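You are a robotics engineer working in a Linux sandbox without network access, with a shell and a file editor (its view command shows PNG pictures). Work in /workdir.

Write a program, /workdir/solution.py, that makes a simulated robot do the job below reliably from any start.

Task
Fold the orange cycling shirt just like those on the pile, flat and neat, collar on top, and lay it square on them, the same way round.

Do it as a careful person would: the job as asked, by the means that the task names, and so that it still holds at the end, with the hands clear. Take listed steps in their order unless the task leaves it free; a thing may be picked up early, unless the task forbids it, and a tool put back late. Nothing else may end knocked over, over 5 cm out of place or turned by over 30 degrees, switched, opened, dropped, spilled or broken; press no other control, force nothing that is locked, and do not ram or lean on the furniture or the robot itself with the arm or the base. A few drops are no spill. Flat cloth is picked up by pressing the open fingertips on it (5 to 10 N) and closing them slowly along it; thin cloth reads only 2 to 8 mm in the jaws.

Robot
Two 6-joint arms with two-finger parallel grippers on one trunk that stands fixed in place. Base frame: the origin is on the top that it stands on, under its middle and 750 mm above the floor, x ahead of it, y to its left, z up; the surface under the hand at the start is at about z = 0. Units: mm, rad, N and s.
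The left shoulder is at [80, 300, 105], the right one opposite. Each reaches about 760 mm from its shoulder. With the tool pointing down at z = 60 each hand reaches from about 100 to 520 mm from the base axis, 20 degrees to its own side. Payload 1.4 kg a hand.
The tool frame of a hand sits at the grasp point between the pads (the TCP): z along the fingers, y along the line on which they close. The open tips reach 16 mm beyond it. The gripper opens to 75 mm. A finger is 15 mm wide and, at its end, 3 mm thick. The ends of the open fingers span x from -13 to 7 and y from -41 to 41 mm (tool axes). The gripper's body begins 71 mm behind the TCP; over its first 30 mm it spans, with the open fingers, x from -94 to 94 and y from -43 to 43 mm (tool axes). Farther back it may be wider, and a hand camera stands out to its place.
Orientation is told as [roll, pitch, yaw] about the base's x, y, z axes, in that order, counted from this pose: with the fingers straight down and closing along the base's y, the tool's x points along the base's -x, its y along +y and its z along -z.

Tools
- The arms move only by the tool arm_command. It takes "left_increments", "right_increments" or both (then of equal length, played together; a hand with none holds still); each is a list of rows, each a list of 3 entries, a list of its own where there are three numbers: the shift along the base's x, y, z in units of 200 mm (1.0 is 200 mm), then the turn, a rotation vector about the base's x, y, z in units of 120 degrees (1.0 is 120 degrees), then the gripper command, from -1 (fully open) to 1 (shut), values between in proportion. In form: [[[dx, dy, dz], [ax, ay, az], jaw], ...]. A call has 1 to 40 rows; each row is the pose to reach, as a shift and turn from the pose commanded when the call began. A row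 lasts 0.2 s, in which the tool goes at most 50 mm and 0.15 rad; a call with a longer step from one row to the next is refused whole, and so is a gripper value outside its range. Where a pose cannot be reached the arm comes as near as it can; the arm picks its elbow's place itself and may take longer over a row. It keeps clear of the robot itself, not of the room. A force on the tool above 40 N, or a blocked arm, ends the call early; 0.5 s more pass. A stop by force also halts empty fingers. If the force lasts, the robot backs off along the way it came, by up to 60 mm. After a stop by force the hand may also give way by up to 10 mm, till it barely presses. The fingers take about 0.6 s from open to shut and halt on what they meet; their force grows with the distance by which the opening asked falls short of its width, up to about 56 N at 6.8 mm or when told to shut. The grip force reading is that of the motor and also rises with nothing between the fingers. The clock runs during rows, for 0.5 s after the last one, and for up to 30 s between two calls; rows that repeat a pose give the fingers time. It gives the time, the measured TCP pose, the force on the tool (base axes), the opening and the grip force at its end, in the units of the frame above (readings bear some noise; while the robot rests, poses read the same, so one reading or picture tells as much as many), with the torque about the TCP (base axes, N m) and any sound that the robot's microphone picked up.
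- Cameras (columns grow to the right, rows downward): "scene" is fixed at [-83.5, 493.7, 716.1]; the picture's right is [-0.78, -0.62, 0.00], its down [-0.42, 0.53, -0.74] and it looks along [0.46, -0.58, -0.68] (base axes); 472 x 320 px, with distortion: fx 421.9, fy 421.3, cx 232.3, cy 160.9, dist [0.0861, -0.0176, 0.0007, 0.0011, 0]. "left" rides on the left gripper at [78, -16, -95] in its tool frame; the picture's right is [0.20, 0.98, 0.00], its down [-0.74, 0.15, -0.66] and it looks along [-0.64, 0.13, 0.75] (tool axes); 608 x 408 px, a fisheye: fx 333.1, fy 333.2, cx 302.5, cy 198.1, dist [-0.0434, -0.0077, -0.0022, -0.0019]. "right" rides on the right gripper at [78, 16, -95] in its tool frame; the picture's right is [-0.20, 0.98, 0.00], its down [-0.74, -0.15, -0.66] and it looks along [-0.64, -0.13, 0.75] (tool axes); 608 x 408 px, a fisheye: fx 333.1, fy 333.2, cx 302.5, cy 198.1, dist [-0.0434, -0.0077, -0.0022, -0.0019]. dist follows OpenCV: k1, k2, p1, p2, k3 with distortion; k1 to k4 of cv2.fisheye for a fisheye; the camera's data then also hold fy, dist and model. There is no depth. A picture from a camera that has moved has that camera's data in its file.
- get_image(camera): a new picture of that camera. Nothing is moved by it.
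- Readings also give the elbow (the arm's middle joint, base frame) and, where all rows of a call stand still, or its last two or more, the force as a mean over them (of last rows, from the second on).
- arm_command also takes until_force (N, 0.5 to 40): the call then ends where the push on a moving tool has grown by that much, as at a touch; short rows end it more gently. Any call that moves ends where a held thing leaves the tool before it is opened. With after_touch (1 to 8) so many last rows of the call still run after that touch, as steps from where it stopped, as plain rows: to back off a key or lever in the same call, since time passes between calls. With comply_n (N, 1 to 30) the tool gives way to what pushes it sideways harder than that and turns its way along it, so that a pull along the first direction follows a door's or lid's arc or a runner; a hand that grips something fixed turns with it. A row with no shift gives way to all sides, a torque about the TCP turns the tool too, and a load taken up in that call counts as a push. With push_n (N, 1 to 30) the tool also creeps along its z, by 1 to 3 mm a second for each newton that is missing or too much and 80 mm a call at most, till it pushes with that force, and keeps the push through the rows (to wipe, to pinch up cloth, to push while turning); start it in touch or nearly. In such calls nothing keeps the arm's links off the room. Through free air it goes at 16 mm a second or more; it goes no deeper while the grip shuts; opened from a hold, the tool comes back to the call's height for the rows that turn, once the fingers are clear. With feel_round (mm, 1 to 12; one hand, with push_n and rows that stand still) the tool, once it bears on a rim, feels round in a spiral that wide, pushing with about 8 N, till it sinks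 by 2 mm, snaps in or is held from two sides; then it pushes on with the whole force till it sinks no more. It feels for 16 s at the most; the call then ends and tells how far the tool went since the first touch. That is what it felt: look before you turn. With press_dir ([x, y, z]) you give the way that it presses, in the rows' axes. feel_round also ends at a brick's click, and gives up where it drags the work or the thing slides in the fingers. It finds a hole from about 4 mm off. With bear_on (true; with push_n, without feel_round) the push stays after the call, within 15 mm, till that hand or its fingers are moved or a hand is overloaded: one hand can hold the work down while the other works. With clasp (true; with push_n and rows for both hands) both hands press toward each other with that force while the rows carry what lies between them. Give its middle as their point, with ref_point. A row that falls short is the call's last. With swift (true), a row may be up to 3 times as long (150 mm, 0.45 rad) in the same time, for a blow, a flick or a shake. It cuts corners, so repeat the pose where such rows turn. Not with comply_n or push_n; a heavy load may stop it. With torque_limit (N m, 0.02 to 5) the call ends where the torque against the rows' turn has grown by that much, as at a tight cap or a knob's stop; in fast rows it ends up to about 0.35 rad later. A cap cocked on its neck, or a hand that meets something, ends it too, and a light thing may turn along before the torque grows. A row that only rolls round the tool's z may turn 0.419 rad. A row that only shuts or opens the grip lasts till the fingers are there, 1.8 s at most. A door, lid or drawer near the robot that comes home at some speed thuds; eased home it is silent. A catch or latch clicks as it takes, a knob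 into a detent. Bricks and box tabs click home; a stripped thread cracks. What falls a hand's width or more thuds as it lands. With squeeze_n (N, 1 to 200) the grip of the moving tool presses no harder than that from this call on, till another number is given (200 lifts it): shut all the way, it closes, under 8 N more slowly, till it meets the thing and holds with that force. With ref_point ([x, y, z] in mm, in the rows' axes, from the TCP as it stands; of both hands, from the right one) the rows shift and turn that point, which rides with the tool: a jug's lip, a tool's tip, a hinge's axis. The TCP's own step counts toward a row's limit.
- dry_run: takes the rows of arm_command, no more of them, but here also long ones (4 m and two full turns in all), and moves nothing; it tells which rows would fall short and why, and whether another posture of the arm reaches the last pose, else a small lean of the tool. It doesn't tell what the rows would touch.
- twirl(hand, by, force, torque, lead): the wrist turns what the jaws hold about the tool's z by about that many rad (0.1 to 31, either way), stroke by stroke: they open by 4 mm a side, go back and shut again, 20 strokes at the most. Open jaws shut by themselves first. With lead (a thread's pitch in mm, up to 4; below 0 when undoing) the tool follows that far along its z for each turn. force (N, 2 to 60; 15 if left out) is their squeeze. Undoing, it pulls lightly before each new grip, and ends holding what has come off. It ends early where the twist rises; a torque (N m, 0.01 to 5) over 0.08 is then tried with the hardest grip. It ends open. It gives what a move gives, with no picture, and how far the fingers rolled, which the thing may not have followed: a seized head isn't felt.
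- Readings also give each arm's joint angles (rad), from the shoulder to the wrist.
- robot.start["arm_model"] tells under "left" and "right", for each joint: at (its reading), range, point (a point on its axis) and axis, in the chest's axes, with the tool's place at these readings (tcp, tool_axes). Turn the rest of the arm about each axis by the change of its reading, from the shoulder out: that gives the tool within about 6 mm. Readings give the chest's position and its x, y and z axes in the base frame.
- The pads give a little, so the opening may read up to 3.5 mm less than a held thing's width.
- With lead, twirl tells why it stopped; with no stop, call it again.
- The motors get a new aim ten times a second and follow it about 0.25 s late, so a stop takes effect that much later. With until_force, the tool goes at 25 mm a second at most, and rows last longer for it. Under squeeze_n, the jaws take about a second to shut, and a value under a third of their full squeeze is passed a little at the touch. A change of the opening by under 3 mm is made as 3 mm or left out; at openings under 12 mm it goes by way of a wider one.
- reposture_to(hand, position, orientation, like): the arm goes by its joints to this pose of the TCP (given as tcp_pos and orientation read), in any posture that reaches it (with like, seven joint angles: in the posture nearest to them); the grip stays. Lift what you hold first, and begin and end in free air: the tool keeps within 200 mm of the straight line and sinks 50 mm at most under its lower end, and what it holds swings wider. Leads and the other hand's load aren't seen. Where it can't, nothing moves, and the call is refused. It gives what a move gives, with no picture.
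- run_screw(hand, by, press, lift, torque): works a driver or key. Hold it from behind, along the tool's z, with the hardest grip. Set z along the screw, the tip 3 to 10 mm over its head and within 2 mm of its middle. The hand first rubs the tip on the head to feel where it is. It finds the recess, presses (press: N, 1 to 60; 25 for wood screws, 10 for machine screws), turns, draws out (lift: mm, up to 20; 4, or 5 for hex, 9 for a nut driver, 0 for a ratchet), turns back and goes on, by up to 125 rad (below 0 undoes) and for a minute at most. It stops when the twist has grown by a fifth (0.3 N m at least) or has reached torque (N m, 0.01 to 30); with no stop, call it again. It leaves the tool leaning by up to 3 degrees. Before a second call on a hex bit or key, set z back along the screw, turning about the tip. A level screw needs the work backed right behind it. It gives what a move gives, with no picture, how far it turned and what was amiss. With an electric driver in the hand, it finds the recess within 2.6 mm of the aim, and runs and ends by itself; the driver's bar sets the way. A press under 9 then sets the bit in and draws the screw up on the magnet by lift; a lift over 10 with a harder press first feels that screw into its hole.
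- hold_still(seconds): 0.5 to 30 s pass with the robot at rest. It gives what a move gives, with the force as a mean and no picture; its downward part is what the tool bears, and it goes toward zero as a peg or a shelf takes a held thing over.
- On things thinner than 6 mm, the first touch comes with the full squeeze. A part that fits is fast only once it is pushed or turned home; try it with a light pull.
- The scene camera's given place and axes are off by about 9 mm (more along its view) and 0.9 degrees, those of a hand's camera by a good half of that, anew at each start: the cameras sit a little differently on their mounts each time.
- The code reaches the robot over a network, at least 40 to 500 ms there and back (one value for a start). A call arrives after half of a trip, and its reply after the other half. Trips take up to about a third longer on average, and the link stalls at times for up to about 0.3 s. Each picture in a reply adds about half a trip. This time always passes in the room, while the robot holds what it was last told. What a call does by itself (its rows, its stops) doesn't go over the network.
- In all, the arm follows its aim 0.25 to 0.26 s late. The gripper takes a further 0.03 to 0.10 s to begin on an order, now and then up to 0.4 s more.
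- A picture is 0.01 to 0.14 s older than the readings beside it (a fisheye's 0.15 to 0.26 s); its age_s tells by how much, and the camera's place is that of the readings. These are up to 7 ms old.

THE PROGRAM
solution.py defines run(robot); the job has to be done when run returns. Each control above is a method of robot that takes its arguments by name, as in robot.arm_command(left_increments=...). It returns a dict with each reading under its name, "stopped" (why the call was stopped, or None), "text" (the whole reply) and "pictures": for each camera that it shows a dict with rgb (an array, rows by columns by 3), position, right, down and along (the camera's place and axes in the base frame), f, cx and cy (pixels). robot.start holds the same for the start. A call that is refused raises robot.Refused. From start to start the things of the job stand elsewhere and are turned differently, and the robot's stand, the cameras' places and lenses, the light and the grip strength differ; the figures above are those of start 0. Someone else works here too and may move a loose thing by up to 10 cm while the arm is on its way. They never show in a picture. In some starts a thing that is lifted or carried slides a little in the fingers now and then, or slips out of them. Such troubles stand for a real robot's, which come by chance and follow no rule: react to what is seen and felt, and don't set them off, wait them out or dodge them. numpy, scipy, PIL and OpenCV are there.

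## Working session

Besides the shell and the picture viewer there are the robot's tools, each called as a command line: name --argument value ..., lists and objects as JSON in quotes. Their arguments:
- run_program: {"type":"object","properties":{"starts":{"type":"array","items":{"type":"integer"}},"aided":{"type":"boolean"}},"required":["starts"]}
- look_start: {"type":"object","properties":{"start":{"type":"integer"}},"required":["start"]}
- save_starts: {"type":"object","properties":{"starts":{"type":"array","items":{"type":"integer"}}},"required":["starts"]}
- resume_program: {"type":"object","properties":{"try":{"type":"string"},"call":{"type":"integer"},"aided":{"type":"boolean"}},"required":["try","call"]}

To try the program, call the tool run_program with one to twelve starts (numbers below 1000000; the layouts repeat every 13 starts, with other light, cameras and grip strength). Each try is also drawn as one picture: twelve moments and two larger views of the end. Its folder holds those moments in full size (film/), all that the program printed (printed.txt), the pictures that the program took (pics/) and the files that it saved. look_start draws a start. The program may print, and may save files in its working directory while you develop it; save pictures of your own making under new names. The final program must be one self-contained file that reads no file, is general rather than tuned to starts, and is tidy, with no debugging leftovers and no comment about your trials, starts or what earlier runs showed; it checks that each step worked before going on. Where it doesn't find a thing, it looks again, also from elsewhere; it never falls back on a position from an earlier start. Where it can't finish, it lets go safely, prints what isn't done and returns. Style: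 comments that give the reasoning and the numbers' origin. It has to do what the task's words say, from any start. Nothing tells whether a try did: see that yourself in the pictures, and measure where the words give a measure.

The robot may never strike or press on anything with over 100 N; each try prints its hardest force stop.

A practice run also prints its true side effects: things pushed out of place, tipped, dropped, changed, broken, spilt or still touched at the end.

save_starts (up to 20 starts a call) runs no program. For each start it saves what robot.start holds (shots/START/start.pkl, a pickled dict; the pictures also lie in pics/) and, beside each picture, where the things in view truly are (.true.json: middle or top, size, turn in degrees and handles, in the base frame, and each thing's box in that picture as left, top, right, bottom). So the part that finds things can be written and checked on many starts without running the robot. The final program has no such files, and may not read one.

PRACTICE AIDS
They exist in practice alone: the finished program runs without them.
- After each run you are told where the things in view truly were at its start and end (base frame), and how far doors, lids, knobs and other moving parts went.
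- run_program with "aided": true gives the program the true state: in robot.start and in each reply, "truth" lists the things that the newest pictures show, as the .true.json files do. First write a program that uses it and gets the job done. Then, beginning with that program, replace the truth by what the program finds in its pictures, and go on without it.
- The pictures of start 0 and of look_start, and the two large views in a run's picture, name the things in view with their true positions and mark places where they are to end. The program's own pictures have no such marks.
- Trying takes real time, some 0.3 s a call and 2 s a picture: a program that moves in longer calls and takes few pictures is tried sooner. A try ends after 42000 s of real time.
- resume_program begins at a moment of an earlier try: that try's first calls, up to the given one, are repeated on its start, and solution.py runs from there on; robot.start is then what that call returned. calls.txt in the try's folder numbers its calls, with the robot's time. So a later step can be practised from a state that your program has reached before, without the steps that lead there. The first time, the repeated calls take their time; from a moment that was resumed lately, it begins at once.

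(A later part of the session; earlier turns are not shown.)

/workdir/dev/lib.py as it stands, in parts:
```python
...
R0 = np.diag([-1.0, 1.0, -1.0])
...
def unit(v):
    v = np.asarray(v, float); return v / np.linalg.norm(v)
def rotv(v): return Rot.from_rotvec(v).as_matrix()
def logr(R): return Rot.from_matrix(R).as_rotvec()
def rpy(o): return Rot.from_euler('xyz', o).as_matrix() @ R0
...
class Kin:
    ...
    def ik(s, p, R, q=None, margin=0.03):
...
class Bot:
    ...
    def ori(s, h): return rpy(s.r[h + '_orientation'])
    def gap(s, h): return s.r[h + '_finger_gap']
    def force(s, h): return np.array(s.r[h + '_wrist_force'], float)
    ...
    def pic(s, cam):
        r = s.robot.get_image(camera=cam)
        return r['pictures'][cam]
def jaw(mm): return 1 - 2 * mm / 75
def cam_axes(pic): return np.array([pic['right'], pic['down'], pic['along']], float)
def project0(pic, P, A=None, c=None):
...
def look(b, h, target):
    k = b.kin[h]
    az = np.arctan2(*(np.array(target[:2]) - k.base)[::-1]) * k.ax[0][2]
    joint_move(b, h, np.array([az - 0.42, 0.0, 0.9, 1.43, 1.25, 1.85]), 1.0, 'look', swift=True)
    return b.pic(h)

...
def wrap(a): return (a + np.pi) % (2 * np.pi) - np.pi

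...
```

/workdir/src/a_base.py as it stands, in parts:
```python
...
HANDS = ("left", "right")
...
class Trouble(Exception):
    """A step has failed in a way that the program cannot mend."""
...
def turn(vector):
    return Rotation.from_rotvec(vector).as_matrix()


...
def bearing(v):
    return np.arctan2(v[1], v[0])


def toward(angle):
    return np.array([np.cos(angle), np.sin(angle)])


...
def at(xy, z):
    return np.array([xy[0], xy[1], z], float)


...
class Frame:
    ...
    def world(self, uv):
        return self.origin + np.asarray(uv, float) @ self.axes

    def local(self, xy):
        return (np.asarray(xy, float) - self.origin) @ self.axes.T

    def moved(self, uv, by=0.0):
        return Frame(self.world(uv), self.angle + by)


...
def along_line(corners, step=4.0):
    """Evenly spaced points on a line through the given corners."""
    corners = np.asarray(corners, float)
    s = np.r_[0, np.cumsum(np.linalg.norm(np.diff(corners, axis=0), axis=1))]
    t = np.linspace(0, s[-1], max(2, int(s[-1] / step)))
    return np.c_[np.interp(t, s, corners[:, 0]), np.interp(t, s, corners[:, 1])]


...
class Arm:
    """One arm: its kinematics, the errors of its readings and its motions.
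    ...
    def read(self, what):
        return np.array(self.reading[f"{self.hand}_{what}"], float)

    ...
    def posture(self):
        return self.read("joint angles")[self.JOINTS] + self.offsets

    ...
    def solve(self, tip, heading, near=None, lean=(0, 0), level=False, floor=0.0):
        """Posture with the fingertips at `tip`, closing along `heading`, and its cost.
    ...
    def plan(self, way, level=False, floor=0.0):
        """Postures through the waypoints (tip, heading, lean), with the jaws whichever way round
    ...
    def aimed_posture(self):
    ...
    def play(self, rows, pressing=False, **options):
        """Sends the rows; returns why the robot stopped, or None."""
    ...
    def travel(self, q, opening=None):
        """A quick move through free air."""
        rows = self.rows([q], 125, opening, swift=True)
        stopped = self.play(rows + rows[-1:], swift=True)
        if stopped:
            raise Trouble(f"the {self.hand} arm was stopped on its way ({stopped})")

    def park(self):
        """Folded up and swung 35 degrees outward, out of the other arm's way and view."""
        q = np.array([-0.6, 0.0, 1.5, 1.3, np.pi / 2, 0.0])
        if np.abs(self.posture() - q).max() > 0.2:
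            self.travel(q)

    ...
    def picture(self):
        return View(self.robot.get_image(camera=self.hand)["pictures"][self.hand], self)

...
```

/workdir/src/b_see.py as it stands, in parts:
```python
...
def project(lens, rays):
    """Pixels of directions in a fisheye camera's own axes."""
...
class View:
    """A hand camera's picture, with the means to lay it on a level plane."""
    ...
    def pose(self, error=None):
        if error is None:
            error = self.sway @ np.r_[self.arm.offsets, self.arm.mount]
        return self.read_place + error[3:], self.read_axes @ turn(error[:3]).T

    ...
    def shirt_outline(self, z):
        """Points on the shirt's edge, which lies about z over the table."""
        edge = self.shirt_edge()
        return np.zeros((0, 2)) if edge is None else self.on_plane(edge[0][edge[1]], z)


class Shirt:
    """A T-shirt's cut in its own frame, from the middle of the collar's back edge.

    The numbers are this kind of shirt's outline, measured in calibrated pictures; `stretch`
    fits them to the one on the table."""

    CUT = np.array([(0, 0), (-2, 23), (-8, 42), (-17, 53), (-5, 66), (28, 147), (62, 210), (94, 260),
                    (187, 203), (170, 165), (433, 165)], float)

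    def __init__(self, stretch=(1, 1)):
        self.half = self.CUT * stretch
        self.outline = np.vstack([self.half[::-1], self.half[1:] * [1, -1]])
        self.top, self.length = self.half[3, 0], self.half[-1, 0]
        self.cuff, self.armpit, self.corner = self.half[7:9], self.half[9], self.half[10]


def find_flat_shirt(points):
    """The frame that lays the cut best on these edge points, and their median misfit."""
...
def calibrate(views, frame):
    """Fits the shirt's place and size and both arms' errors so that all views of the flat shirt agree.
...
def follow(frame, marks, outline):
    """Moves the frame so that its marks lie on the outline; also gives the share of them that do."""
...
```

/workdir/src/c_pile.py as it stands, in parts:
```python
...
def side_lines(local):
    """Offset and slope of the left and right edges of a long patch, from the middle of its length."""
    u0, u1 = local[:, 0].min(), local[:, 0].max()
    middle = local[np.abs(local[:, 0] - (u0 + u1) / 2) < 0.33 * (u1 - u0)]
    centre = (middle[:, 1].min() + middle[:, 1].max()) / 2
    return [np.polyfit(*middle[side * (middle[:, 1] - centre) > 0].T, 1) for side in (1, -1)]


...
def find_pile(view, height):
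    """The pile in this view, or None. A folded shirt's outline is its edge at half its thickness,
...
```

View /workdir/dev/m.png

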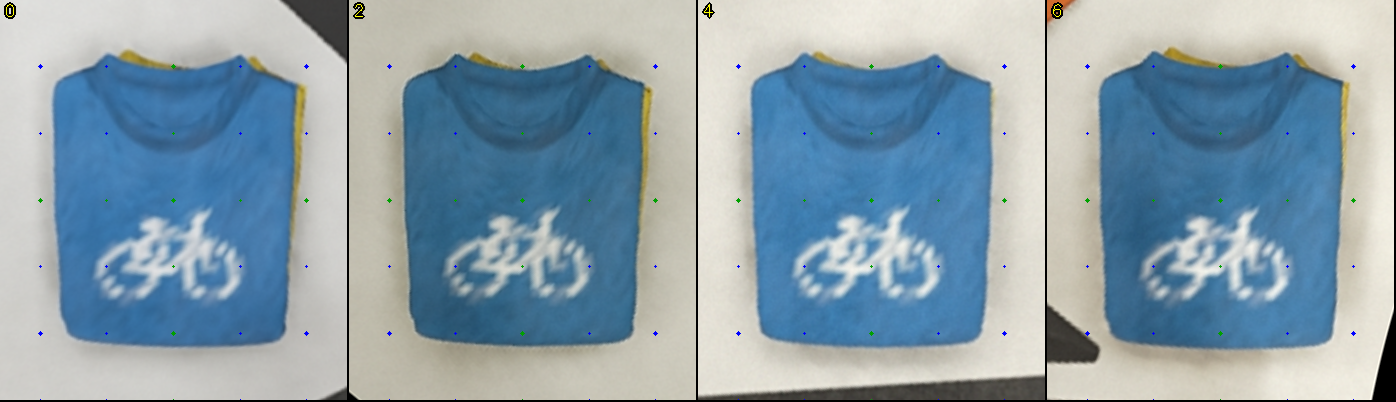

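```bash
cd /workdir && cat > src/d_job.py <<'E'


# ---------------------------------------------------------------- handling cloth

P = dict(vh=130, hem_v=-10, apex=0.7, push=6, hem_apex=0.6, half_apex=0.7, half_open=40, half_depth=16,
         fold_depth=24, fold_open=60, lay_slope=0.85, lay_back=25)


def mirror(point, a, b):
    d = unit(np.subtract(b, a))
    return 2 * (a + d * ((np.asarray(point) - a) @ d)) - point


def arc(start, end, headings, rise, z_end):
    """Waypoints that turn a flap over. Cloth does not stretch, so the tips must stay inside the half
    circle about the crease: they rise by the share `rise` of its radius."""
    radius = np.linalg.norm(end - start) / 2
    return [(at(start + (end - start) * f, 10 + (z_end - 10) * f + (rise * radius - 10) * np.sin(np.pi * f)**0.8),
             headings[0] + (headings[1] - headings[0]) * f, (0, 0)) for f in (0.12, 0.3, 0.5, 0.7, 0.88, 1.0)]


def hover(arm, tip, heading, near, opening, level=True):
    """Brings the open fingers over a place, coming down on it from above."""
    over = arm.solve(at(tip, 55), heading, near, level=level)[0]
    if arm.tip()[0][2] > 150:
        arm.travel(arm.solve(at(tip, 110), heading, over)[0], opening)
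    arm.play(arm.rows([over], 40, opening))
    return over


def pinch(arm, q, inward, opening):
    """Takes the cloth's edge, ending in posture q. One tip stands on the cloth and stays where it is,
    so that the shirt is not dragged; the other comes along the table and turns the edge up."""
    tip, tool = arm.tip(q)
    heading = bearing(tool[:, 1])
    across = toward(heading) * np.sign(toward(heading) @ inward)
    start = tip[:2] - across * opening / 2
    over = hover(arm, start, heading, q, opening)
    note("hover", arm)
    z = 10 * abs(tool[2, 0]) - 2        # leaning, the 20 mm wide tips touch with a corner
    down = arm.solve(at(start, z), heading, over, level=True)[0]
    shut = arm.solve(at(tip, z), heading, down, level=True)[0]
    arm.play(arm.rows([down], 16), pressing=True)
    rows = [(down, opening)] + [(down + (shut - down) * f, opening * (1 - f)) for f in np.linspace(0, 1, 8)[1:]]
    arm.play(rows, pressing=True, push_n=P['push'])
    arm.play(arm.rows([arm.solve(at(tip, z + 24), heading, shut, level=True)[0]], 12))
    note("pinched", arm)
    return arm.read("finger_gap") > 0.7


def let_go(arm, forward, opening=30):
    """Opens with the rear finger standing still, so that it does not rake the flap back, and rises."""
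    q = arm.aimed_posture()
    tip, tool = arm.tip(q)
    heading = bearing(tool[:, 1])
    clear = tip + at(forward, 0) * opening / 2
    opened = arm.solve(clear, heading, q)[0]
    above = arm.solve(clear + [0, 0, 55], heading, opened)[0]
    rows = [(q + (opened - q) * f, opening * f) for f in (0.5, 1)]
    arm.play(rows + [(opened + (above - opened) * f, opening) for f in (0.2, 0.45, 0.7, 1)])


class Job:
    def __init__(self, robot):
        self.robot = robot
        self.arms = [Arm(robot, hand) for hand in HANDS]
        self.frame = self.shirt = self.pile = None

    def nearest(self, point):
        return min(self.arms, key=lambda arm: np.linalg.norm(arm.base - point))

    def alone(self, arm):
        for other in self.arms:
            if other is not arm:
                other.park()
        return arm

    def choose(self, way, floor=0.0):
        """The arm that goes this way with least strain, with its postures and half turn."""
        plans = [(arm, *arm.plan(way, True, floor)) for arm in self.arms
                 if max(np.linalg.norm(w[0][:2] - arm.base) for w in way) < 700]
        if not plans or min(p[2] for p in plans) > 60:
            raise Trouble("the cloth is out of reach")
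        arm, postures, cost, flip = min(plans, key=lambda p: p[2])
        note("plan", arm, cost)
        return self.alone(arm), postures, flip

    def survey(self):
        views = [View(self.robot.start["pictures"][arm.hand], arm) for arm in self.arms]
        seen = np.vstack([view.shirt_outline(2.5) for view in views])
        middle = np.clip(np.median(seen, axis=0), [330, -260], [430, 260]) if len(seen) else np.array([350.0, 0])
        ring = np.array([toward(a) for a in np.arange(0, 6.2, 0.5)])
        near = self.nearest(middle)
        views.append(self.alone(near).look(middle + 250 * ring))
        frame, misfit = find_flat_shirt(views[-1].shirt_outline(2.5))
        outline = frame.world(along_line(Shirt().outline, 60))
        for arm in sorted(self.arms, key=lambda a: a is not near):
            first = np.sign(arm.posture()[5]) if arm is near else 0
            if arm is not near and np.linalg.norm(frame.world([200, 0]) - arm.base) > 560:
                continue
            self.alone(arm)
            if arm is not near:
                views.append(arm.look(outline))
                first = np.sign(arm.posture()[5])
            # One view from low down, with the wrist as it is when it pinches.
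            arm.travel(np.array([bearing(frame.world([200, 0]) - arm.base) * arm.axes[0, 2], 0.1, 1.5, 1.43, np.pi / 2, 0]))
            views.append(arm.picture())
            views.append(arm.look(outline, -first))
        self.frame, self.shirt, misfit = calibrate(views, frame)
        note("calibrated", self, misfit)
        for arm, place in ((self.arms[0], (310, 460)), (self.arms[0], (270, 120))):
            self.pile = find_pile(self.alone(arm).look(np.array(place) + 170 * ring), 42)
            if self.pile:
                break
        else:
            raise Trouble("no pile")
        self.half_width = self.pile.width / 2 + 3
        note("pile", self)

    def watch(self, folded=(), reach=260):
        """Looks at the shirt from above, brings its frame up to date and returns its outline in it.
        The marks are the edges that folding leaves in place: collar, mid-hem and any unfolded side."""
        shirt = self.shirt
        region = self.frame.world([(u, v) for u in (-30, 120, 280, shirt.length + 20) for v in (-reach, 0, reach)])
        arm = min(self.arms, key=lambda a: np.linalg.norm(a.base - region.mean(0)) - 80 * (a is self.last))
        view = self.alone(arm).look(region)
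        outline = view.shirt_outline(4)
        marks = [along_line(np.vstack([shirt.half[3::-1], shirt.half[1:4] * [1, -1]]), 3),
                 along_line([(shirt.length, -60), (shirt.length, 60)], 6)]
        marks += [along_line(shirt.half[4:] * [1, side], 25) for side in (1, -1) if side not in folded]
        self.frame, share = follow(self.frame, np.vstack(marks), outline)
        note("watch", self, view, share)
        return self.frame.local(outline)

    last = None

    def turn_over(self, edge, inward, depth, opening, target, inward_then, rise, z_end):
        """Pinches the edge (all in the shirt's frame) and lays the held point on the target."""
        f = self.frame
        start, end = f.world(edge + depth * inward), f.world(target)
        first = f.angle + bearing(inward)
        headings = first, first + wrap(bearing(inward_then) - bearing(inward))
        arm, postures, _ = self.choose([(at(start, 3), first, (0, 0))] + arc(start, end, headings, rise, z_end))
        self.last = arm
        if not pinch(arm, postures[0], toward(first), opening):
            let_go(arm, np.zeros(2))
            return False
        arm.play(arm.rows(postures[1:4], 25))
        note("apex", arm)
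        arm.play(arm.rows(postures[4:], 25))
        note("laid", arm)
        let_go(arm, toward(headings[1]))
        return True

    def fold_sleeve(self, side):
        cuff = self.shirt.cuff * [1, side]
        inward = unit((cuff[0] - cuff[1])[::-1] * [1, -1]) * -side
        crease = np.array([(0, side * (self.half_width + 3)), (self.shirt.length, side * P['vh'])])
        held = cuff.mean(0) + 14 * inward
        target = mirror(held, *crease)
        return self.turn_over(cuff.mean(0), inward, 14, 40, target, target - mirror(held + inward, *crease), P['apex'], 14)

    def fold_corner(self, side, outline):
        near_hem = outline[outline[:, 0] > self.shirt.length - 130]
        corner = near_hem[np.argmax(near_hem @ [0.45, side])]
        distance = np.linalg.norm(near_hem - corner, axis=1)
        inward = unit(near_hem[(distance > 25) & (distance < 45)].mean(0) - corner)
        note("corner", corner, inward)
        target = np.array([self.shirt.length - 16, side * (P['hem_v'] + 14)])
        return self.turn_over(corner + 9 * inward, unit(inward + [0, -side]), 13, 40, target, np.array([0, -side]), P['hem_apex'], 14)

    def draw_near(self):
        """Slides the shirt toward the arm, under two fingertips, if its hem is too far off to pinch."""
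        hem = self.frame.world([self.shirt.length, 0])
        arm = self.nearest(hem)
        if np.linalg.norm(hem - arm.base) < 560 and abs(self.frame.local(arm.base)[1]) > 260:
            return False
        u, v = self.frame.local(arm.base)
        aside = np.sign(v) * max(abs(v), 225)
        shift = np.array([min(0, u + np.sqrt(510**2 - aside**2) - self.shirt.length), v - aside])
        note("drag", shift)
        self.alone(arm)
        way = [(at(self.frame.world([45, 0] + shift * f), 1), self.frame.angle + np.pi / 2, (0, 0)) for f in np.linspace(0, 1, 5)]
        postures, _, flip = arm.plan(way, True)
        hover(arm, way[0][0], way[0][1] + flip, postures[0], 70)
        arm.play(arm.rows(postures[:1], 16), pressing=True)
        arm.play(arm.rows(postures, 14), pressing=True, push_n=5)
        arm.play(arm.rows([arm.solve(way[-1][0] + [0, 0, 70], way[0][1] + flip, postures[-1])[0]], 20))
        self.frame = self.frame.moved(shift)
        return True

    def fold_in_half(self, outline):
        left, right = side_lines(outline)
        v_hem = (np.polyval(left, self.shirt.length) + np.polyval(right, self.shirt.length)) / 2
        v_top = (left[1] + right[1]) / 2
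        hem = outline[(np.abs(outline[:, 1] - v_hem) < 25) & (outline[:, 0] > 300)]
        edge = np.array([np.median(hem[:, 0]), v_hem])
        note("strip", left, right, edge)
        inward = np.array([-1.0, 0])
        return self.turn_over(edge, inward, P['half_depth'], P['half_open'], np.array([12 + P['half_depth'], v_top]), inward, P['half_apex'], 26)

    def carry(self):
        f, pile = self.frame, self.pile
        arm = min(self.arms, key=lambda a: max(np.linalg.norm(a.base - p) for p in (f.world([220, 0]), pile.frame.world([110, 0]))))
        ring = np.array([toward(a) for a in np.arange(0, 6.2, 0.5)])
        view = self.alone(arm).look(pile.frame.origin + 170 * ring)
        self.pile = pile = find_pile(view, 42) or pile
        note("pile", self)
        view = arm.look(f.world([100, 0]) + 170 * ring)
        outline = f.local(view.shirt_outline(10))
        note("watch", self, view, 0)
        left, right = side_lines(outline)
        f = f.moved([0, (left[1] + right[1]) / 2], np.arctan((left[0] + right[0]) / 2))
        outline = f.local(self.frame.world(outline))
        top = outline[:, 0].min()
        fold = np.median(outline[(np.abs(outline[:, 1]) < 30) & (outline[:, 0] > 120), 0])
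        depth = P['fold_depth']
        hang = fold - top - depth + 8
        note("packet", fold - top, left[1] - right[1])
        held = fold - depth
        way = [(at(f.world([held, 0]), 3), f.angle, (0, 0))]
        way += [(at(f.world([held - 0.6 * hang * s**1.5, 0]), 20 + hang * s), f.angle, (0, 0)) for s in (0.2, 0.45, 0.7, 1)]
        lifted = way[-1][0]
        end = (fold - top) / 2 - depth + 6
        first = at(pile.frame.world([end - hang - P['lay_back'], 0]), pile.height + hang + 12)
        best = None
        for swing in (np.pi, -np.pi):
            h = f.angle + wrap(pile.frame.angle - f.angle) + swing
            over = []
            for s in np.linspace(0, 1, 6)[1:]:
                a, b = lifted[:2] - arm.base, first[:2] - arm.base
                xy = arm.base + toward(bearing(a) + s * wrap(bearing(b) - bearing(a))) * ((1 - s) * np.linalg.norm(a) + s * np.linalg.norm(b))
                over.append((at(xy, lifted[2] + (first[2] - lifted[2]) * min(1, 2 * s)), f.angle + (h - f.angle) * s, (0, 0)))
            lay = []
            for s in (0.15, 0.35, 0.55, 0.75, 0.9, 1):
                z = pile.height + 8 + hang * (P['lay_slope'] * (1 - s) + (1 - P['lay_slope']) * np.sqrt(1 - s * s))
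                lay.append((at(pile.frame.world([end - (hang + P['lay_back']) * (1 - s), 0]), z), h, -0.4 * s * toward(pile.frame.angle)))
            postures, cost, _ = arm.plan(way + over + lay, True)
            if not best or cost < best[1]:
                best = postures, cost
        postures, cost = best
        note("plan", arm, cost)
        if not pinch(arm, postures[0], -toward(f.angle), P['fold_open']):
            let_go(arm, np.zeros(2))
            return False
        arm.play(arm.rows(postures[1:5], 22))
        note("apex", arm)
        arm.play(arm.rows(postures[5:10], 25))
        note("apex", arm)
        arm.play(arm.rows(postures[10:13], 18))
        note("apex", arm)
        arm.play(arm.rows(postures[13:], 15))
        note("laid", arm)
        let_go(arm, toward(pile.frame.angle), 50)
        view = arm.look(pile.frame.origin + 170 * ring)
        note("final", self, view)
        return True

    def run(self):
        self.survey()
        self.watch()
        self.fold_sleeve(1)
        self.watch([1])
        self.fold_sleeve(-1)
        outline = self.watch([1, -1], 180)
        if self.draw_near():
            outline = self.watch([1, -1], 180)
        self.fold_corner(1, outline)
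        outline = self.watch([1, -1], 180)
        self.fold_corner(-1, outline)
        outline = self.watch([1, -1], 130)
        self.fold_in_half(outline)
        self.carry()
        for arm in self.arms:
            arm.park()


def run(robot):
    job = Job(robot)
    try:
        job.run()
    except Trouble as trouble:
        print("Not done:", trouble)
E
cat > dev/hooks.py <<'E'


# ======================= development only =======================
import time as _time, pickle as _pickle, traceback as _tb
_S = dict(n=0, t0=_time.time(), views=[], job=None)
def _log(*a):
    with open('log.txt', 'a') as f: print(*a, file=f)
def _top(view, frame, z, ur, vr, res=1.0):
    U, V = np.meshgrid(np.arange(*ur, res), np.arange(*vr, res), indexing='ij')
    xy = frame.world(np.stack([U, V], -1)); c, A = view.pose()
    uv = project(view.lens, (np.dstack([xy, np.full(U.shape, z)]) - c) @ A.T).astype(np.float32)
    im = cv2.remap(np.ascontiguousarray(view.rgb[:, :, ::-1]), uv[..., 0], uv[..., 1], cv2.INTER_CUBIC)
    for u in range(-200, 600, 50):
        for v in range(-300, 301, 50):
            cv2.circle(im, (int((v - vr[0]) / res), int((u - ur[0]) / res)), 1, (255, 0, 0) if u and v else (0, 160, 0), -1)
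    return im
def _save(im, tag):
    _S['n'] += 1; cv2.imwrite(f"v{_S['n']:02d}_{tag}.jpg", im, [1, 93])
def _keep(tag, view, frame):
    _S['views'].append(dict(tag=tag, hand=view.arm.hand, lens=view.lens, pose=view.pose(), shut=view.shut, origin=frame.origin, angle=frame.angle))
    _pickle.dump(_S['views'], open('views.pkl', 'wb'))
def note(what, *a):
    r = np.round; job = _S['job']
    if what in ('hover', 'pinched', 'apex', 'laid'):
        arm = a[0]
        if what in SNAP and job.stage in SNAP_STAGES:
            v = arm.picture(); _keep(what, v, job.frame); _save(v.rgb[:, :, ::-1], what)
            if what != 'hover': _save(job.robot.get_image(camera='scene')['pictures']['scene']['rgb'][:, :, ::-1], what + 'S')
    elif what == 'plan': _log('PLAN', a[0].hand, round(a[1], 1))
    elif what == 'calibrated': _log('CAL', r(job.frame.origin), r(np.degrees(job.frame.angle), 1), r(job.shirt.corner), r(a[1], 2), [r(np.degrees(x.offsets), 1) for x in job.arms])
    elif what == 'pile': p = job.pile; _log('PILE', r(p.frame.origin), r(np.degrees(p.frame.angle), 1), r(p.length), r(p.width))
    elif what == 'watch':
        _log('WATCH', a[1].arm.hand, r(job.frame.origin), r(np.degrees(job.frame.angle), 1), r(a[2], 2)); _keep(what, a[1], job.frame)
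        _save(_top(a[1], job.frame, 6, (-50, 470), (-270, 270)), 'top')
    elif what == 'final':
        _keep(what, a[1], job.pile.frame); _save(_top(a[1], job.pile.frame, 55, (-170, 170), (-150, 150), .6), 'final')
    else: _log(what.upper(), *[r(x, 2) if isinstance(x, (np.ndarray, float)) else x for x in a])
_play = Arm.play
def _logged(self, rows, pressing=False, **o):
    s = _play(self, rows, pressing, **o)
    want = self.tip(rows[-1][0])[0]; tip, tool = self.tip()
    _log(f" t={self.reading['time']:.1f} {self.hand[0]} n={len(rows)} tip {np.round(want)} err {np.round(tip-want)} lean {np.degrees(np.arccos(-tool[2,2])):.0f} hd {np.degrees(bearing(tool[:,1])):.0f} F {self.read('wrist_force')} gap {self.read('finger_gap')}", *o, s or '')
    return s
Arm.play = _logged
def _staged(name):
    fn = getattr(Job, name)
    def g(self, *a, **k):
        self.stage = name; _log('==', name); out = fn(self, *a, **k)
        if out is False and name != 'draw_near': _log('FAILED', name); print('failed', name)
        return out
    setattr(Job, name, g)
for _n in ('survey', 'fold_sleeve', 'fold_corner', 'draw_near', 'fold_in_half', 'carry'): _staged(_n)
_init = Job.__init__
def _init2(self, robot): _init(self, robot); _S['job'] = self
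Job.__init__ = _init2
_run = run
def run(robot):
    if 'truth' in robot.start:
        neck = [t for t in robot.start['truth'] if 'orange' in t['name']][0]['neck']
        key = {78: 0, 94: 1 if neck[1] > 20 else 3, 71: 2, 301: 4, 268: 5, 293: 6, 75: 7, 82: 8, 86: 9, 290: 10, 273: 11, 291: 12}[int(neck[0])]
        P.update(VARIANTS.get(key, {})); _log('VARIANT', VARIANTS.get(key))
    try: _run(robot)
    except Exception: _log(_tb.format_exc()); print(_tb.format_exc()[-400:])
    _log('real', round(_time.time() - _S['t0']))
E
cat > dev/var.py <<'E'
SNAP=('hover','apex','laid'); SNAP_STAGES=('fold_in_half','carry')
VARIANTS={0:dict(vh=140),1:dict(vh=115),2:dict(vh=90),3:dict(vh=128,hem_v=10),7:dict(vh=160),8:dict(vh=115,hem_v=10),9:dict(vh=100,hem_v=10),
 4:dict(vh=140,hem_v=10),5:dict(vh=115),6:dict(vh=128),10:dict(vh=100),11:dict(vh=128,hem_v=10),12:dict(vh=150)}
E
cat > build.sh <<'E'
cat src/a_base.py src/b_see.py src/c_pile.py src/d_job.py dev/hooks.py dev/var.py > solution.py
E
cat > dev/fake.py <<'E'
"""A stand-in robot: ideal arms, and flat drawings of ideal folds. Catches crashes and unreachable rows."""
import pickle,json,sys,time,os
os.makedirs('/tmp/fk',exist_ok=True); src=open('/workdir/solution.py').read()
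exec(open('/workdir/dev/lib.py').read())
os.chdir('/tmp/fk')
class Fake:
    class Refused(Exception): pass
    def __init__(s,i,G):
        s.G=G
        s.start=pickle.load(open(f'/workdir/shots/{i}/start.pkl','rb'))
        s.start['truth']=t=json.load(open(f'/workdir/shots/{i}/pics/000_scene.true.json'))['things']
        c=np.array(t[0]['own_corners'])[:,:2]; n=np.array(t[0]['neck'][:2])
        s.frame=G['Frame'](n,G['bearing']((c[0]+c[1])/2-n)); s.pile=G['Frame'](t[1]['centre'][:2],np.radians(t[1]['yaw']-90))
        s.r={k:v for k,v in s.start.items() if k!='arm_model'}
        s.k={h:Kin(s.start,h) for h in('left','right')}
        s.c={h:[np.array(s.r[h+'_tcp_pos']),rpy(s.r[h+'_orientation'])] for h in s.k}
        s.q={h:s.k[h].q0.copy() for h in s.k}; s.pinches=0; s.cam={}
        for h in s.k:
            p=s.start['pictures'][h]; R=s.c[h][1]; s.cam[h]=(cam_axes(p)@R,R.T@(p['position']-s.c[h][0]))
        for h in s.k: s.start['pictures'][h]=s.get_image(h)['pictures'][h]
    def arm_command(s,left_increments=None,right_increments=None,swift=False,push_n=None,**kw):
        s.r=dict(s.r); n=0
        for h,rows in(('left',left_increments),('right',right_increments)):
            if not rows: continue
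            assert len(rows)<=40; n=len(rows)
            p0,Q0=s.c[h]; pl,Ql=p0,Q0
            for d,a,j in rows:
                p=p0+200*np.array(d); Q=rotv(np.array(a)*2*np.pi/3)@Q0; m=3 if swift else 1
                assert np.linalg.norm(p-pl)<=50*m and np.linalg.norm(logr(Q@Ql.T))<=.15*m,('step',p-pl,logr(Q@Ql.T))
                assert -1<=j<=1
                q,e=s.k[h].ik(p,Q,s.q[h],margin=0)
                if e>1: print('   !!! unreachable',h,np.round(p),round(e,1),np.round(q,2))
                if swift and p[2]<70: print('   !!! low swift',h,np.round(p))
                s.q[h]=q; pl,Ql=p,Q
            if push_n and j>.9: s.pinches+=1
            if push_n and j<0 and len(rows)>4: s.frame=s.G['Frame'](s.frame.origin+(p-p0)[:2],s.frame.angle)
            s.c[h]=[p,Q]
            s.r[h+'_tcp_pos']=list(p); s.r[h+'_orientation']=list(Rot.from_matrix(Q@R0).as_euler('xyz'))
            s.r[h+'_joint angles']=list(np.insert(s.q[h],2,0)); s.r[h+'_finger_gap']=max(2.5,(1-j)*37.5)
            s.r[h+'_wrist_force']=[0,0,6.0 if push_n else 0]
        s.r['time']+=.2*n+.8+(1 if push_n else 0)
        return s.r
    def hold_still(s,seconds): return s.r
    def get_image(s,camera):
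        s.r['time']+=.4; G=s.G
        pic=dict(s.start['pictures'][camera])
        if camera!='scene':
            p,R=s.c[camera]; A=s.cam[camera][0]@R.T
            pic.update(position=p+R@s.cam[camera][1],right=A[0],down=A[1],along=A[2])
            im=np.full((408,608,3),215,np.uint8)
            def draw(fr,poly,z,col):
                P=fr.world(G['along_line'](np.vstack([poly,poly[:1]]),5))
                cv2.fillPoly(im,[np.round(project0(pic,np.c_[P,np.full(len(P),z)])*8).astype(np.int32)],col,cv2.LINE_AA,3)
            cut=G['Shirt'].CUT; k=s.pinches
            def half(sl,co,L=433): return cut if not sl else np.vstack([cut[:5],[(5,92)]+([(L,80)] if co else [(300,105),(415,140),(433,110)])])
            def both(a,b): return np.vstack([a[::-1],b[1:]*[1,-1]])
            pk=both(half(1,1,208),half(1,1,208))
            draw(s.pile,pk-[96,0],32,(60,130,200))
            if k>=6: draw(s.pile,pk-[96,0],53,(235,120,50))
            elif k==5: draw(s.frame,pk,10,(235,120,50))
            else: draw(s.frame,both(half(k>0,k>2),half(k>1,k>3)),3,(235,120,50))
            pic['rgb']=im
        return {'pictures':{camera:pic},'truth':s.start['truth'],'stopped':None,'text':'taken'}
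for i in map(int,sys.argv[1:]):
    os.system('rm -f /tmp/fk/*'); G={}; exec(compile(src,'solution.py','exec'),G)
    t=time.process_time(); f=Fake(i,G); G['run'](f)
    L=open('log.txt').read().split('\n') if os.path.exists('log.txt') else []
    print('start',i,'sim %.0f cpu %.1f'%(f.r['time'],time.process_time()-t),' '.join(l[5]+l.split()[-1] if l.startswith('PLAN') else l for l in L if l.startswith(('PLAN','DRAG'))))
E
sh build.sh; python3 dev/fake.py 0 1 2 3 4 5 6 7 8 9 10 11 12 2>&1 | cut -c1-200 | head -70
```

```text
start 0 sim 169 cpu 5.1 l1.6 r12.2 l6.2 r4.5 r7.7 l9.7
start 1 sim 171 cpu 5.7 l6.0 r0.0 l5.3 r7.5 l11.1 l121.8
^^^^^^^^^^^^^^^^^^^^^^^^^^^^^^^^^^^^^^^^
  File "/workdir/dev/fake.py", line 29, in arm_command
    assert np.linalg.norm(p-pl)<=50*m and np.linalg.norm(logr(Q@Ql.T))<=.15*m,('step',p-pl,logr(Q@Ql.T))
           ^^^^^^^^^^^^^^^^^^^^^^^^^^^^^^^^^^^^^^^^^^^^^^^^^^^^^^^^^^^^^^^^^^
AssertionError: ('step', array([-9.58288749,  1.70871461, -0.35549382]), array([-0.1287401 , -0.11764383, -0.0249026 ]))

start 2 sim 125 cpu 4.1 l6.7 r8.4 l0.9 r0.0 r9.3
^^^^^^^^^^^^^^^^^^^^^^^^^^^^^^^^^^^^^^^^
  File "/workdir/dev/fake.py", line 29, in arm_command
    assert np.linalg.norm(p-pl)<=50*m and np.linalg.norm(logr(Q@Ql.T))<=.15*m,('step',p-pl,logr(Q@Ql.T))
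           ^^^^^^^^^^^^^^^^^^^^^^^^^^^^^^^^^^^^^^^^^^^^^^^^^^^^^^^^^^^^^^^^^^
AssertionError: ('step', array([ 8.60275645, -4.67523922, -1.35789815]), array([-0.10335976, -0.14027271,  0.01259322]))

start 3 sim 161 cpu 5.4 l6.0 r0.0 l4.7 r6.5 l11.8 l9.9
start 4 sim 173 cpu 4.9 r0.0 r6.9 DRAG [-64.98   0.  ] r2.4 r15.5 r5.2 r14.8
start 5 sim 171 cpu 4.3 r0.0 r0.0 DRAG [-44.73  -3.43] r3.1 r14.5 r5.1 r13.6
start 6 sim 173 cpu 4.3 r0.0 r3.2 DRAG [-143.44  -53.04] r3.1 r14.4 r5.2 r13.5
^^^^^^^^^^^^^^^^^^^^^^^^^^^^^^^^^^^^^^^^
  File "/workdir/dev/fake.py", line 29, in arm_command
    assert np.linalg.norm(p-pl)<=50*m and np.linalg.norm(logr(Q@Ql.T))<=.15*m,('step',p-pl,logr(Q@Ql.T))
           ^^^^^^^^^^^^^^^^^^^^^^^^^^^^^^^^^^^^^^^^^^^^^^^^^^^^^^^^^^^^^^^^^^
AssertionError: ('step', array([ 8.71439562, -4.26304254, -1.39652955]), array([-0.09623808, -0.14945617,  0.01269188]))

start 7 sim 163 cpu 5.0 l5.6 r8.5 l5.6 r0.9 r9.4 l9.8
start 8 sim 174 cpu 5.1 l5.5 r2.7 l4.1 r5.4 l10.4 l170.2
start 9 sim 192 cpu 5.4 l4.8 r0.0 DRAG [-28.66 -45.54] l2.7 r3.3 r6.6 l182.5
start 10 sim 175 cpu 4.5 r0.0 r8.5 DRAG [-88.64  -0.65] r3.1 r14.4 r5.4 r15.5
start 11 sim 173 cpu 5.2 r0.0 r0.0 DRAG [-91.69 -31.42] r2.5 r14.5 r5.2 r11.8
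start 12 sim 170 cpu 4.3 r0.0 r3.9 DRAG [-54.07   0.  ] r3.1 r15.1 r4.9 r14.6
```

```bash
cd /workdir && cat build.sh && wc -l src/*.py dev/*.py && cat src/a_base.py
```

```text
cat src/a_base.py src/b_see.py src/c_pile.py src/d_job.py dev/hooks.py dev/var.py > solution.py
  286 src/a_base.py
  183 src/b_see.py
   68 src/c_pile.py
  283 src/d_job.py
   45 dev/cal.py
   34 dev/cal2.py
   37 dev/cal3.py
   22 dev/e1.py
   43 dev/e2.py
   37 dev/e3.py
   68 dev/fake.py
   64 dev/hooks.py
  233 dev/lib.py
   10 dev/reach.py
   11 dev/show.py
    8 dev/summ.py
    7 dev/t.py
   17 dev/tcal.py
   23 dev/tpile.py
    3 dev/var.py
   27 dev/viz.py
 1509 total
import cv2
import numpy as np
from scipy.ndimage import map_coordinates
from scipy.optimize import least_squares
from scipy.spatial import cKDTree
from scipy.spatial.transform import Rotation

HANDS = ("left", "right")
DOWN = np.diag([-1.0, 1.0, -1.0])   # tool axes at orientation [0, 0, 0]
TIP = np.array([-3.0, 0.0, 16.0])   # middle of the fingertips in the tool frame
OPENING = 75.0


class Trouble(Exception):
    """A step has failed in a way that the program cannot mend."""


def note(*words):
    pass


# ---------------------------------------------------------------- geometry

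def unit(v):
    v = np.asarray(v, float)
    return v / (np.linalg.norm(v) + 1e-12)


def turn(vector):
    return Rotation.from_rotvec(vector).as_matrix()


def turn_vector(matrix):
    return Rotation.from_matrix(matrix).as_rotvec()


def bearing(v):
    return np.arctan2(v[1], v[0])


def toward(angle):
    return np.array([np.cos(angle), np.sin(angle)])


def wrap(angle):
    return (angle + np.pi) % (2 * np.pi) - np.pi


def at(xy, z):
    return np.array([xy[0], xy[1], z], float)


def limit(v, most):
    return v * min(1.0, most / (np.linalg.norm(v) + 1e-12))


class Frame:
    """A garment's own axes on the table: u from collar to hem, v to the left of that."""

    def __init__(self, origin, angle):
        self.origin, self.angle = np.array(origin, float), float(angle)
        self.axes = np.array([toward(angle), toward(angle + np.pi / 2)])

    def world(self, uv):
        return self.origin + np.asarray(uv, float) @ self.axes

    def local(self, xy):
        return (np.asarray(xy, float) - self.origin) @ self.axes.T

    def moved(self, uv, by=0.0):
        return Frame(self.world(uv), self.angle + by)


def edge_distance(points, polygon):
    """Distance of each point from an anticlockwise polygon, positive outside."""
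    side = np.roll(polygon, -1, 0) - polygon
    d = points[:, None] - polygon
    t = np.clip((d * side).sum(-1) / (side * side).sum(-1), 0, 1)
    r = d - t[..., None] * side
    i = (r * r).sum(-1).argmin(1)
    r, side = r[np.arange(len(points)), i], side[i]
    return np.hypot(*r.T) * np.sign(r[:, 0] * side[:, 1] - r[:, 1] * side[:, 0])


def along_line(corners, step=4.0):
    """Evenly spaced points on a line through the given corners."""
    corners = np.asarray(corners, float)
    s = np.r_[0, np.cumsum(np.linalg.norm(np.diff(corners, axis=0), axis=1))]
    t = np.linspace(0, s[-1], max(2, int(s[-1] / step)))
    return np.c_[np.interp(t, s, corners[:, 0]), np.interp(t, s, corners[:, 1])]


# ---------------------------------------------------------------- the arms

class Arm:
    """One arm: its kinematics, the errors of its readings and its motions.

    Postures (q) are true joint angles, that is readings plus `offsets`; only `play`
    turns them into commands."""

    JOINTS = [0, 1, 3, 4, 5, 6]     # the third entry of the readings is no joint

    def __init__(self, robot, hand):
        self.robot, self.hand, self.reading = robot, hand, robot.start
        model = robot.start["arm_model"][hand]
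        chest = np.array(robot.start["chest position"], float)
        self.q0 = np.array(model["at"])[self.JOINTS]
        self.points = np.array(model["point"])[self.JOINTS] + chest
        self.axes = np.array([unit(a) for a in np.array(model["axis"])[self.JOINTS]])
        self.cross = np.array([np.cross(np.eye(3), a) for a in self.axes])
        self.tcp0 = np.array(model["tcp"]) + chest
        self.tool0 = Rotation.from_matrix(np.array(model["tool_axes"]).T).as_matrix()
        self.base = self.points[0, :2]
        ranges = np.array(model["range"])[self.JOINTS]
        self.low, self.high = ranges[:, 0] + 0.08, ranges[:, 1] - 0.08
        self.low[1] = -0.25         # the elbow stays over the table, clear of the room behind
        self.low[2] = 0.75          # a nearly straight arm follows its aim badly
        self.offsets = np.zeros(6)
        self.mount = np.zeros(6)    # the camera's turn and shift on its mount, in tool axes
        self.aim = self.read_pose()
        self.opening = OPENING
        picture = robot.start["pictures"][hand]
        place, tool = self.aim
        self.lens = {k: v for k, v in picture.items() if k != "rgb"}
        self.camera = tool.T @ (picture["position"] - place)
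        self.camera_axes = np.array([picture["right"], picture["down"], picture["along"]]) @ tool

    def read(self, what):
        return np.array(self.reading[f"{self.hand}_{what}"], float)

    def read_pose(self):
        return self.read("tcp_pos"), Rotation.from_euler("xyz", self.read("orientation")).as_matrix() @ DOWN

    def posture(self):
        return self.read("joint angles")[self.JOINTS] + self.offsets

    def chain(self, q):
        """TCP, tool axes, and a point and the axis of each joint."""
        R, t, points, axes = np.eye(3), np.zeros(3), [], []
        for point, axis, K, d in zip(self.points, self.axes, self.cross, q - self.q0):
            points.append(R @ point + t)
            axes.append(R @ axis)
            step = np.eye(3) + np.sin(d) * K + (1 - np.cos(d)) * K @ K
            t, R = t + R @ (point - step @ point), R @ step
        return R @ self.tcp0 + t, R @ self.tool0, np.array(points), np.array(axes)

    def tip(self, q=None):
        place, tool = self.chain(self.posture() if q is None else q)[:2]
        return place + tool @ TIP, tool

    def solve(self, tip, heading, near=None, lean=(0, 0), level=False, floor=0.0):
        """Posture with the fingertips at `tip`, closing along `heading`, and its cost.

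        The fingers point as nearly down (or along `lean`) as the reach allows, with the camera
        and the gripper's rail clear of the arm's base, the mast and `floor`. `level` keeps both
        tips equally high, as a pinch needs."""
        across = at(toward(heading + np.pi / 2), 0)
        wanted = turn([lean[1], -lean[0], 0]) @ [0, 0, -1.0]

        def misfit(q):
            p, tool = self.tip(q)
            camera = p + tool @ (self.camera - TIP)
            rails = [p + tool @ [0, y, -100.0] for y in (-85, 85)]
            # Clearances at which dry_run still finds the robot's body free, plus 8 mm.
            crowding = [115 - np.hypot(*(camera[:2] - self.base)), 52 - np.hypot(*camera[:2]), floor + 42 - camera[2]]
            crowding += [max(36 - np.hypot(*r[:2]), 75 - np.hypot(*(r[:2] - self.base)), floor + 35 - r[2]) for r in rails]
            return np.r_[3 * (p - tip), 20 * (tool[:, 2] - wanted), 40 * tool[:, 1] @ across,
                         (150 if level else 0) * tool[2, 1], np.maximum(crowding, 0)]

        if near is None:
            azimuth, way = bearing(tip[:2] - self.base), self.axes[0, 2]
            near = np.r_[azimuth * way, self.q0[1:5], way * wrap(azimuth + np.pi / 2 - heading)]
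        fit = least_squares(misfit, np.clip(near, self.low + 1e-3, self.high - 1e-3),
                            bounds=(self.low, self.high), ftol=1e-4, xtol=1e-4, max_nfev=40)
        backwards = self.tip(fit.x)[1][:2, 1] @ toward(heading) < 0
        return fit.x, np.sqrt(2 * fit.cost) + 100 * backwards

    def plan(self, way, level=False, floor=0.0):
        """Postures through the waypoints (tip, heading, lean), with the jaws whichever way round
        suits the whole way best. Returns them, the worst cost and the half turn added."""
        best = None
        for flip in (0, np.pi):
            postures, worst = [], 0
            for i, (tip, heading, lean) in enumerate(way):
                q, cost = self.solve(tip, heading + flip, postures[-1] if postures else None, lean,
                                     level and i == 0, floor)
                postures.append(q)
                worst = max(worst, cost * (1.5 if level and i == 0 else 1))
                if best and worst > best[1]:
                    break
            if not best or worst < best[1]:
                best = postures, worst, flip
        return best

    def rows(self, postures, step=45.0, opening=None, swift=False, least=1):
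        """Rows (posture, opening) from the present aim through the postures, `step` mm apart at most."""
        q = self.aimed_posture()
        out = []
        for goal in postures:
            poses = [self.chain(q + (goal - q) * f)[:2] for f in np.linspace(0, 1, 7)]
            shift = 6 * max(np.linalg.norm(b[0] - a[0]) for a, b in zip(poses, poses[1:]))
            angle = 6 * max(np.linalg.norm(turn_vector(b[1] @ a[1].T)) for a, b in zip(poses, poses[1:]))
            n = int(np.ceil(max(least, shift / step, angle / (0.38 if swift else 0.135))))
            out += [q + (goal - q) * i / n for i in range(1, n + 1)]
            q = goal
        opening = self.opening if opening is None else opening
        return [(q, opening) for q in out]

    def aimed_posture(self):
        q = self.posture() - self.offsets
        for _ in range(4):
            place, tool, points, axes = self.chain(q)
            J = np.vstack([np.cross(axes, place - points).T, 200 * axes.T])
            error = np.r_[self.aim[0] - place, 200 * turn_vector(self.aim[1] @ tool.T)]
            q = q + np.linalg.solve(J.T @ J + 10 * np.eye(6), J.T @ error)
        return q + self.offsets

    def play(self, rows, pressing=False, **options):
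        """Sends the rows; returns why the robot stopped, or None."""
        for first in range(0, len(rows), 40):
            increments = []
            for q, opening in rows[first:first + 40]:
                place, tool = self.chain(q - self.offsets)[:2]
                increments.append([((place - self.aim[0]) / 200).tolist(),
                                   (turn_vector(tool @ self.aim[1].T) / np.radians(120)).tolist(),
                                   float(1 - 2 * opening / OPENING)])
            self.reading = self.robot.arm_command(**{self.hand + "_increments": increments}, **options)
            self.opening = opening
            got, got_tool = self.read_pose()
            if self.reading["stopped"]:
                self.aim = got, got_tool
                return self.reading["stopped"]
            if pressing:
                self.aim = place, tool
            else:
                # Joint friction explains up to 4 mm and a degree. Beyond that the robot has
                # moved its own aim (as after a push) or sags, and the next rows make up for it.
                self.aim = got + limit(place - got, 4.0), turn(limit(turn_vector(tool @ got_tool.T), 0.02)) @ got_tool
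        return None

    def travel(self, q, opening=None):
        """A quick move through free air."""
        rows = self.rows([q], 125, opening, swift=True)
        stopped = self.play(rows + rows[-1:], swift=True)
        if stopped:
            raise Trouble(f"the {self.hand} arm was stopped on its way ({stopped})")

    def park(self):
        """Folded up and swung 35 degrees outward, out of the other arm's way and view."""
        q = np.array([-0.6, 0.0, 1.5, 1.3, np.pi / 2, 0.0])
        if np.abs(self.posture() - q).max() > 0.2:
            self.travel(q)

    def view_posture(self, points, side=0):
        """The high posture whose camera sees the points best. The wrist is rolled far over, to
        either `side`, since only then the camera looks down past the fingers."""
        free = free_field(self.hand, 14)
        best, now = None, self.posture()
        swings = np.arange(-1.0, 1.6, 0.06)
        c, s = np.cos(swings * self.axes[0, 2])[:, None], np.sin(swings * self.axes[0, 2])[:, None]
        x, y = (points - self.base).T
        swung = np.stack([c * x + s * y + self.base[0], c * y - s * x + self.base[1], 0 * c * x], -1)
        for shoulder, elbow in ((-0.15, 0.95), (0.0, 0.9), (0.25, 0.78), (0.1, 1.1), (0.5, 0.78)):
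            for yaw, roll in ((0.55, 1.3), (0.35, 1.6), (0.3, 1.9), (0.1, 1.95), (-0.1, 1.95)):
                for way in (side,) if side else (1, -1):
                    q = np.array([0, shoulder, elbow, 1.43, np.pi / 2 - way * yaw, way * roll])
                    place, tool = self.chain(q)[:2]
                    eye = place + tool @ self.camera
                    px = project(self.lens, (swung - eye) @ tool @ self.camera_axes.T).round().astype(int)
                    seen = free[px[..., 1].clip(0, free.shape[0] - 1), px[..., 0].clip(0, free.shape[1] - 1)]
                    steep = (eye[2] / np.linalg.norm(swung - eye, axis=-1)).min(1)
                    score = 4 * seen.mean(1) + steep - 0.015 * abs(q[5] - now[5])
                    for hand_part in (eye, place + tool @ [44, 0, -165.0]):
                        dx, dy = hand_part[:2] - self.base
                        ahead = self.base[0] + c[:, 0] * dx - s[:, 0] * dy
                        score -= ahead < 170        # keeps the hand well ahead of the mast
                    if not best or score.max() > best[0]:
                        best = score.max(), np.r_[swings[score.argmax()], q[1:]]
        return best[1]

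    def picture(self):
        return View(self.robot.get_image(camera=self.hand)["pictures"][self.hand], self)

    def look(self, points, side=0):
        self.travel(self.view_posture(np.asarray(points, float), side), 0)
        return self.picture()
```

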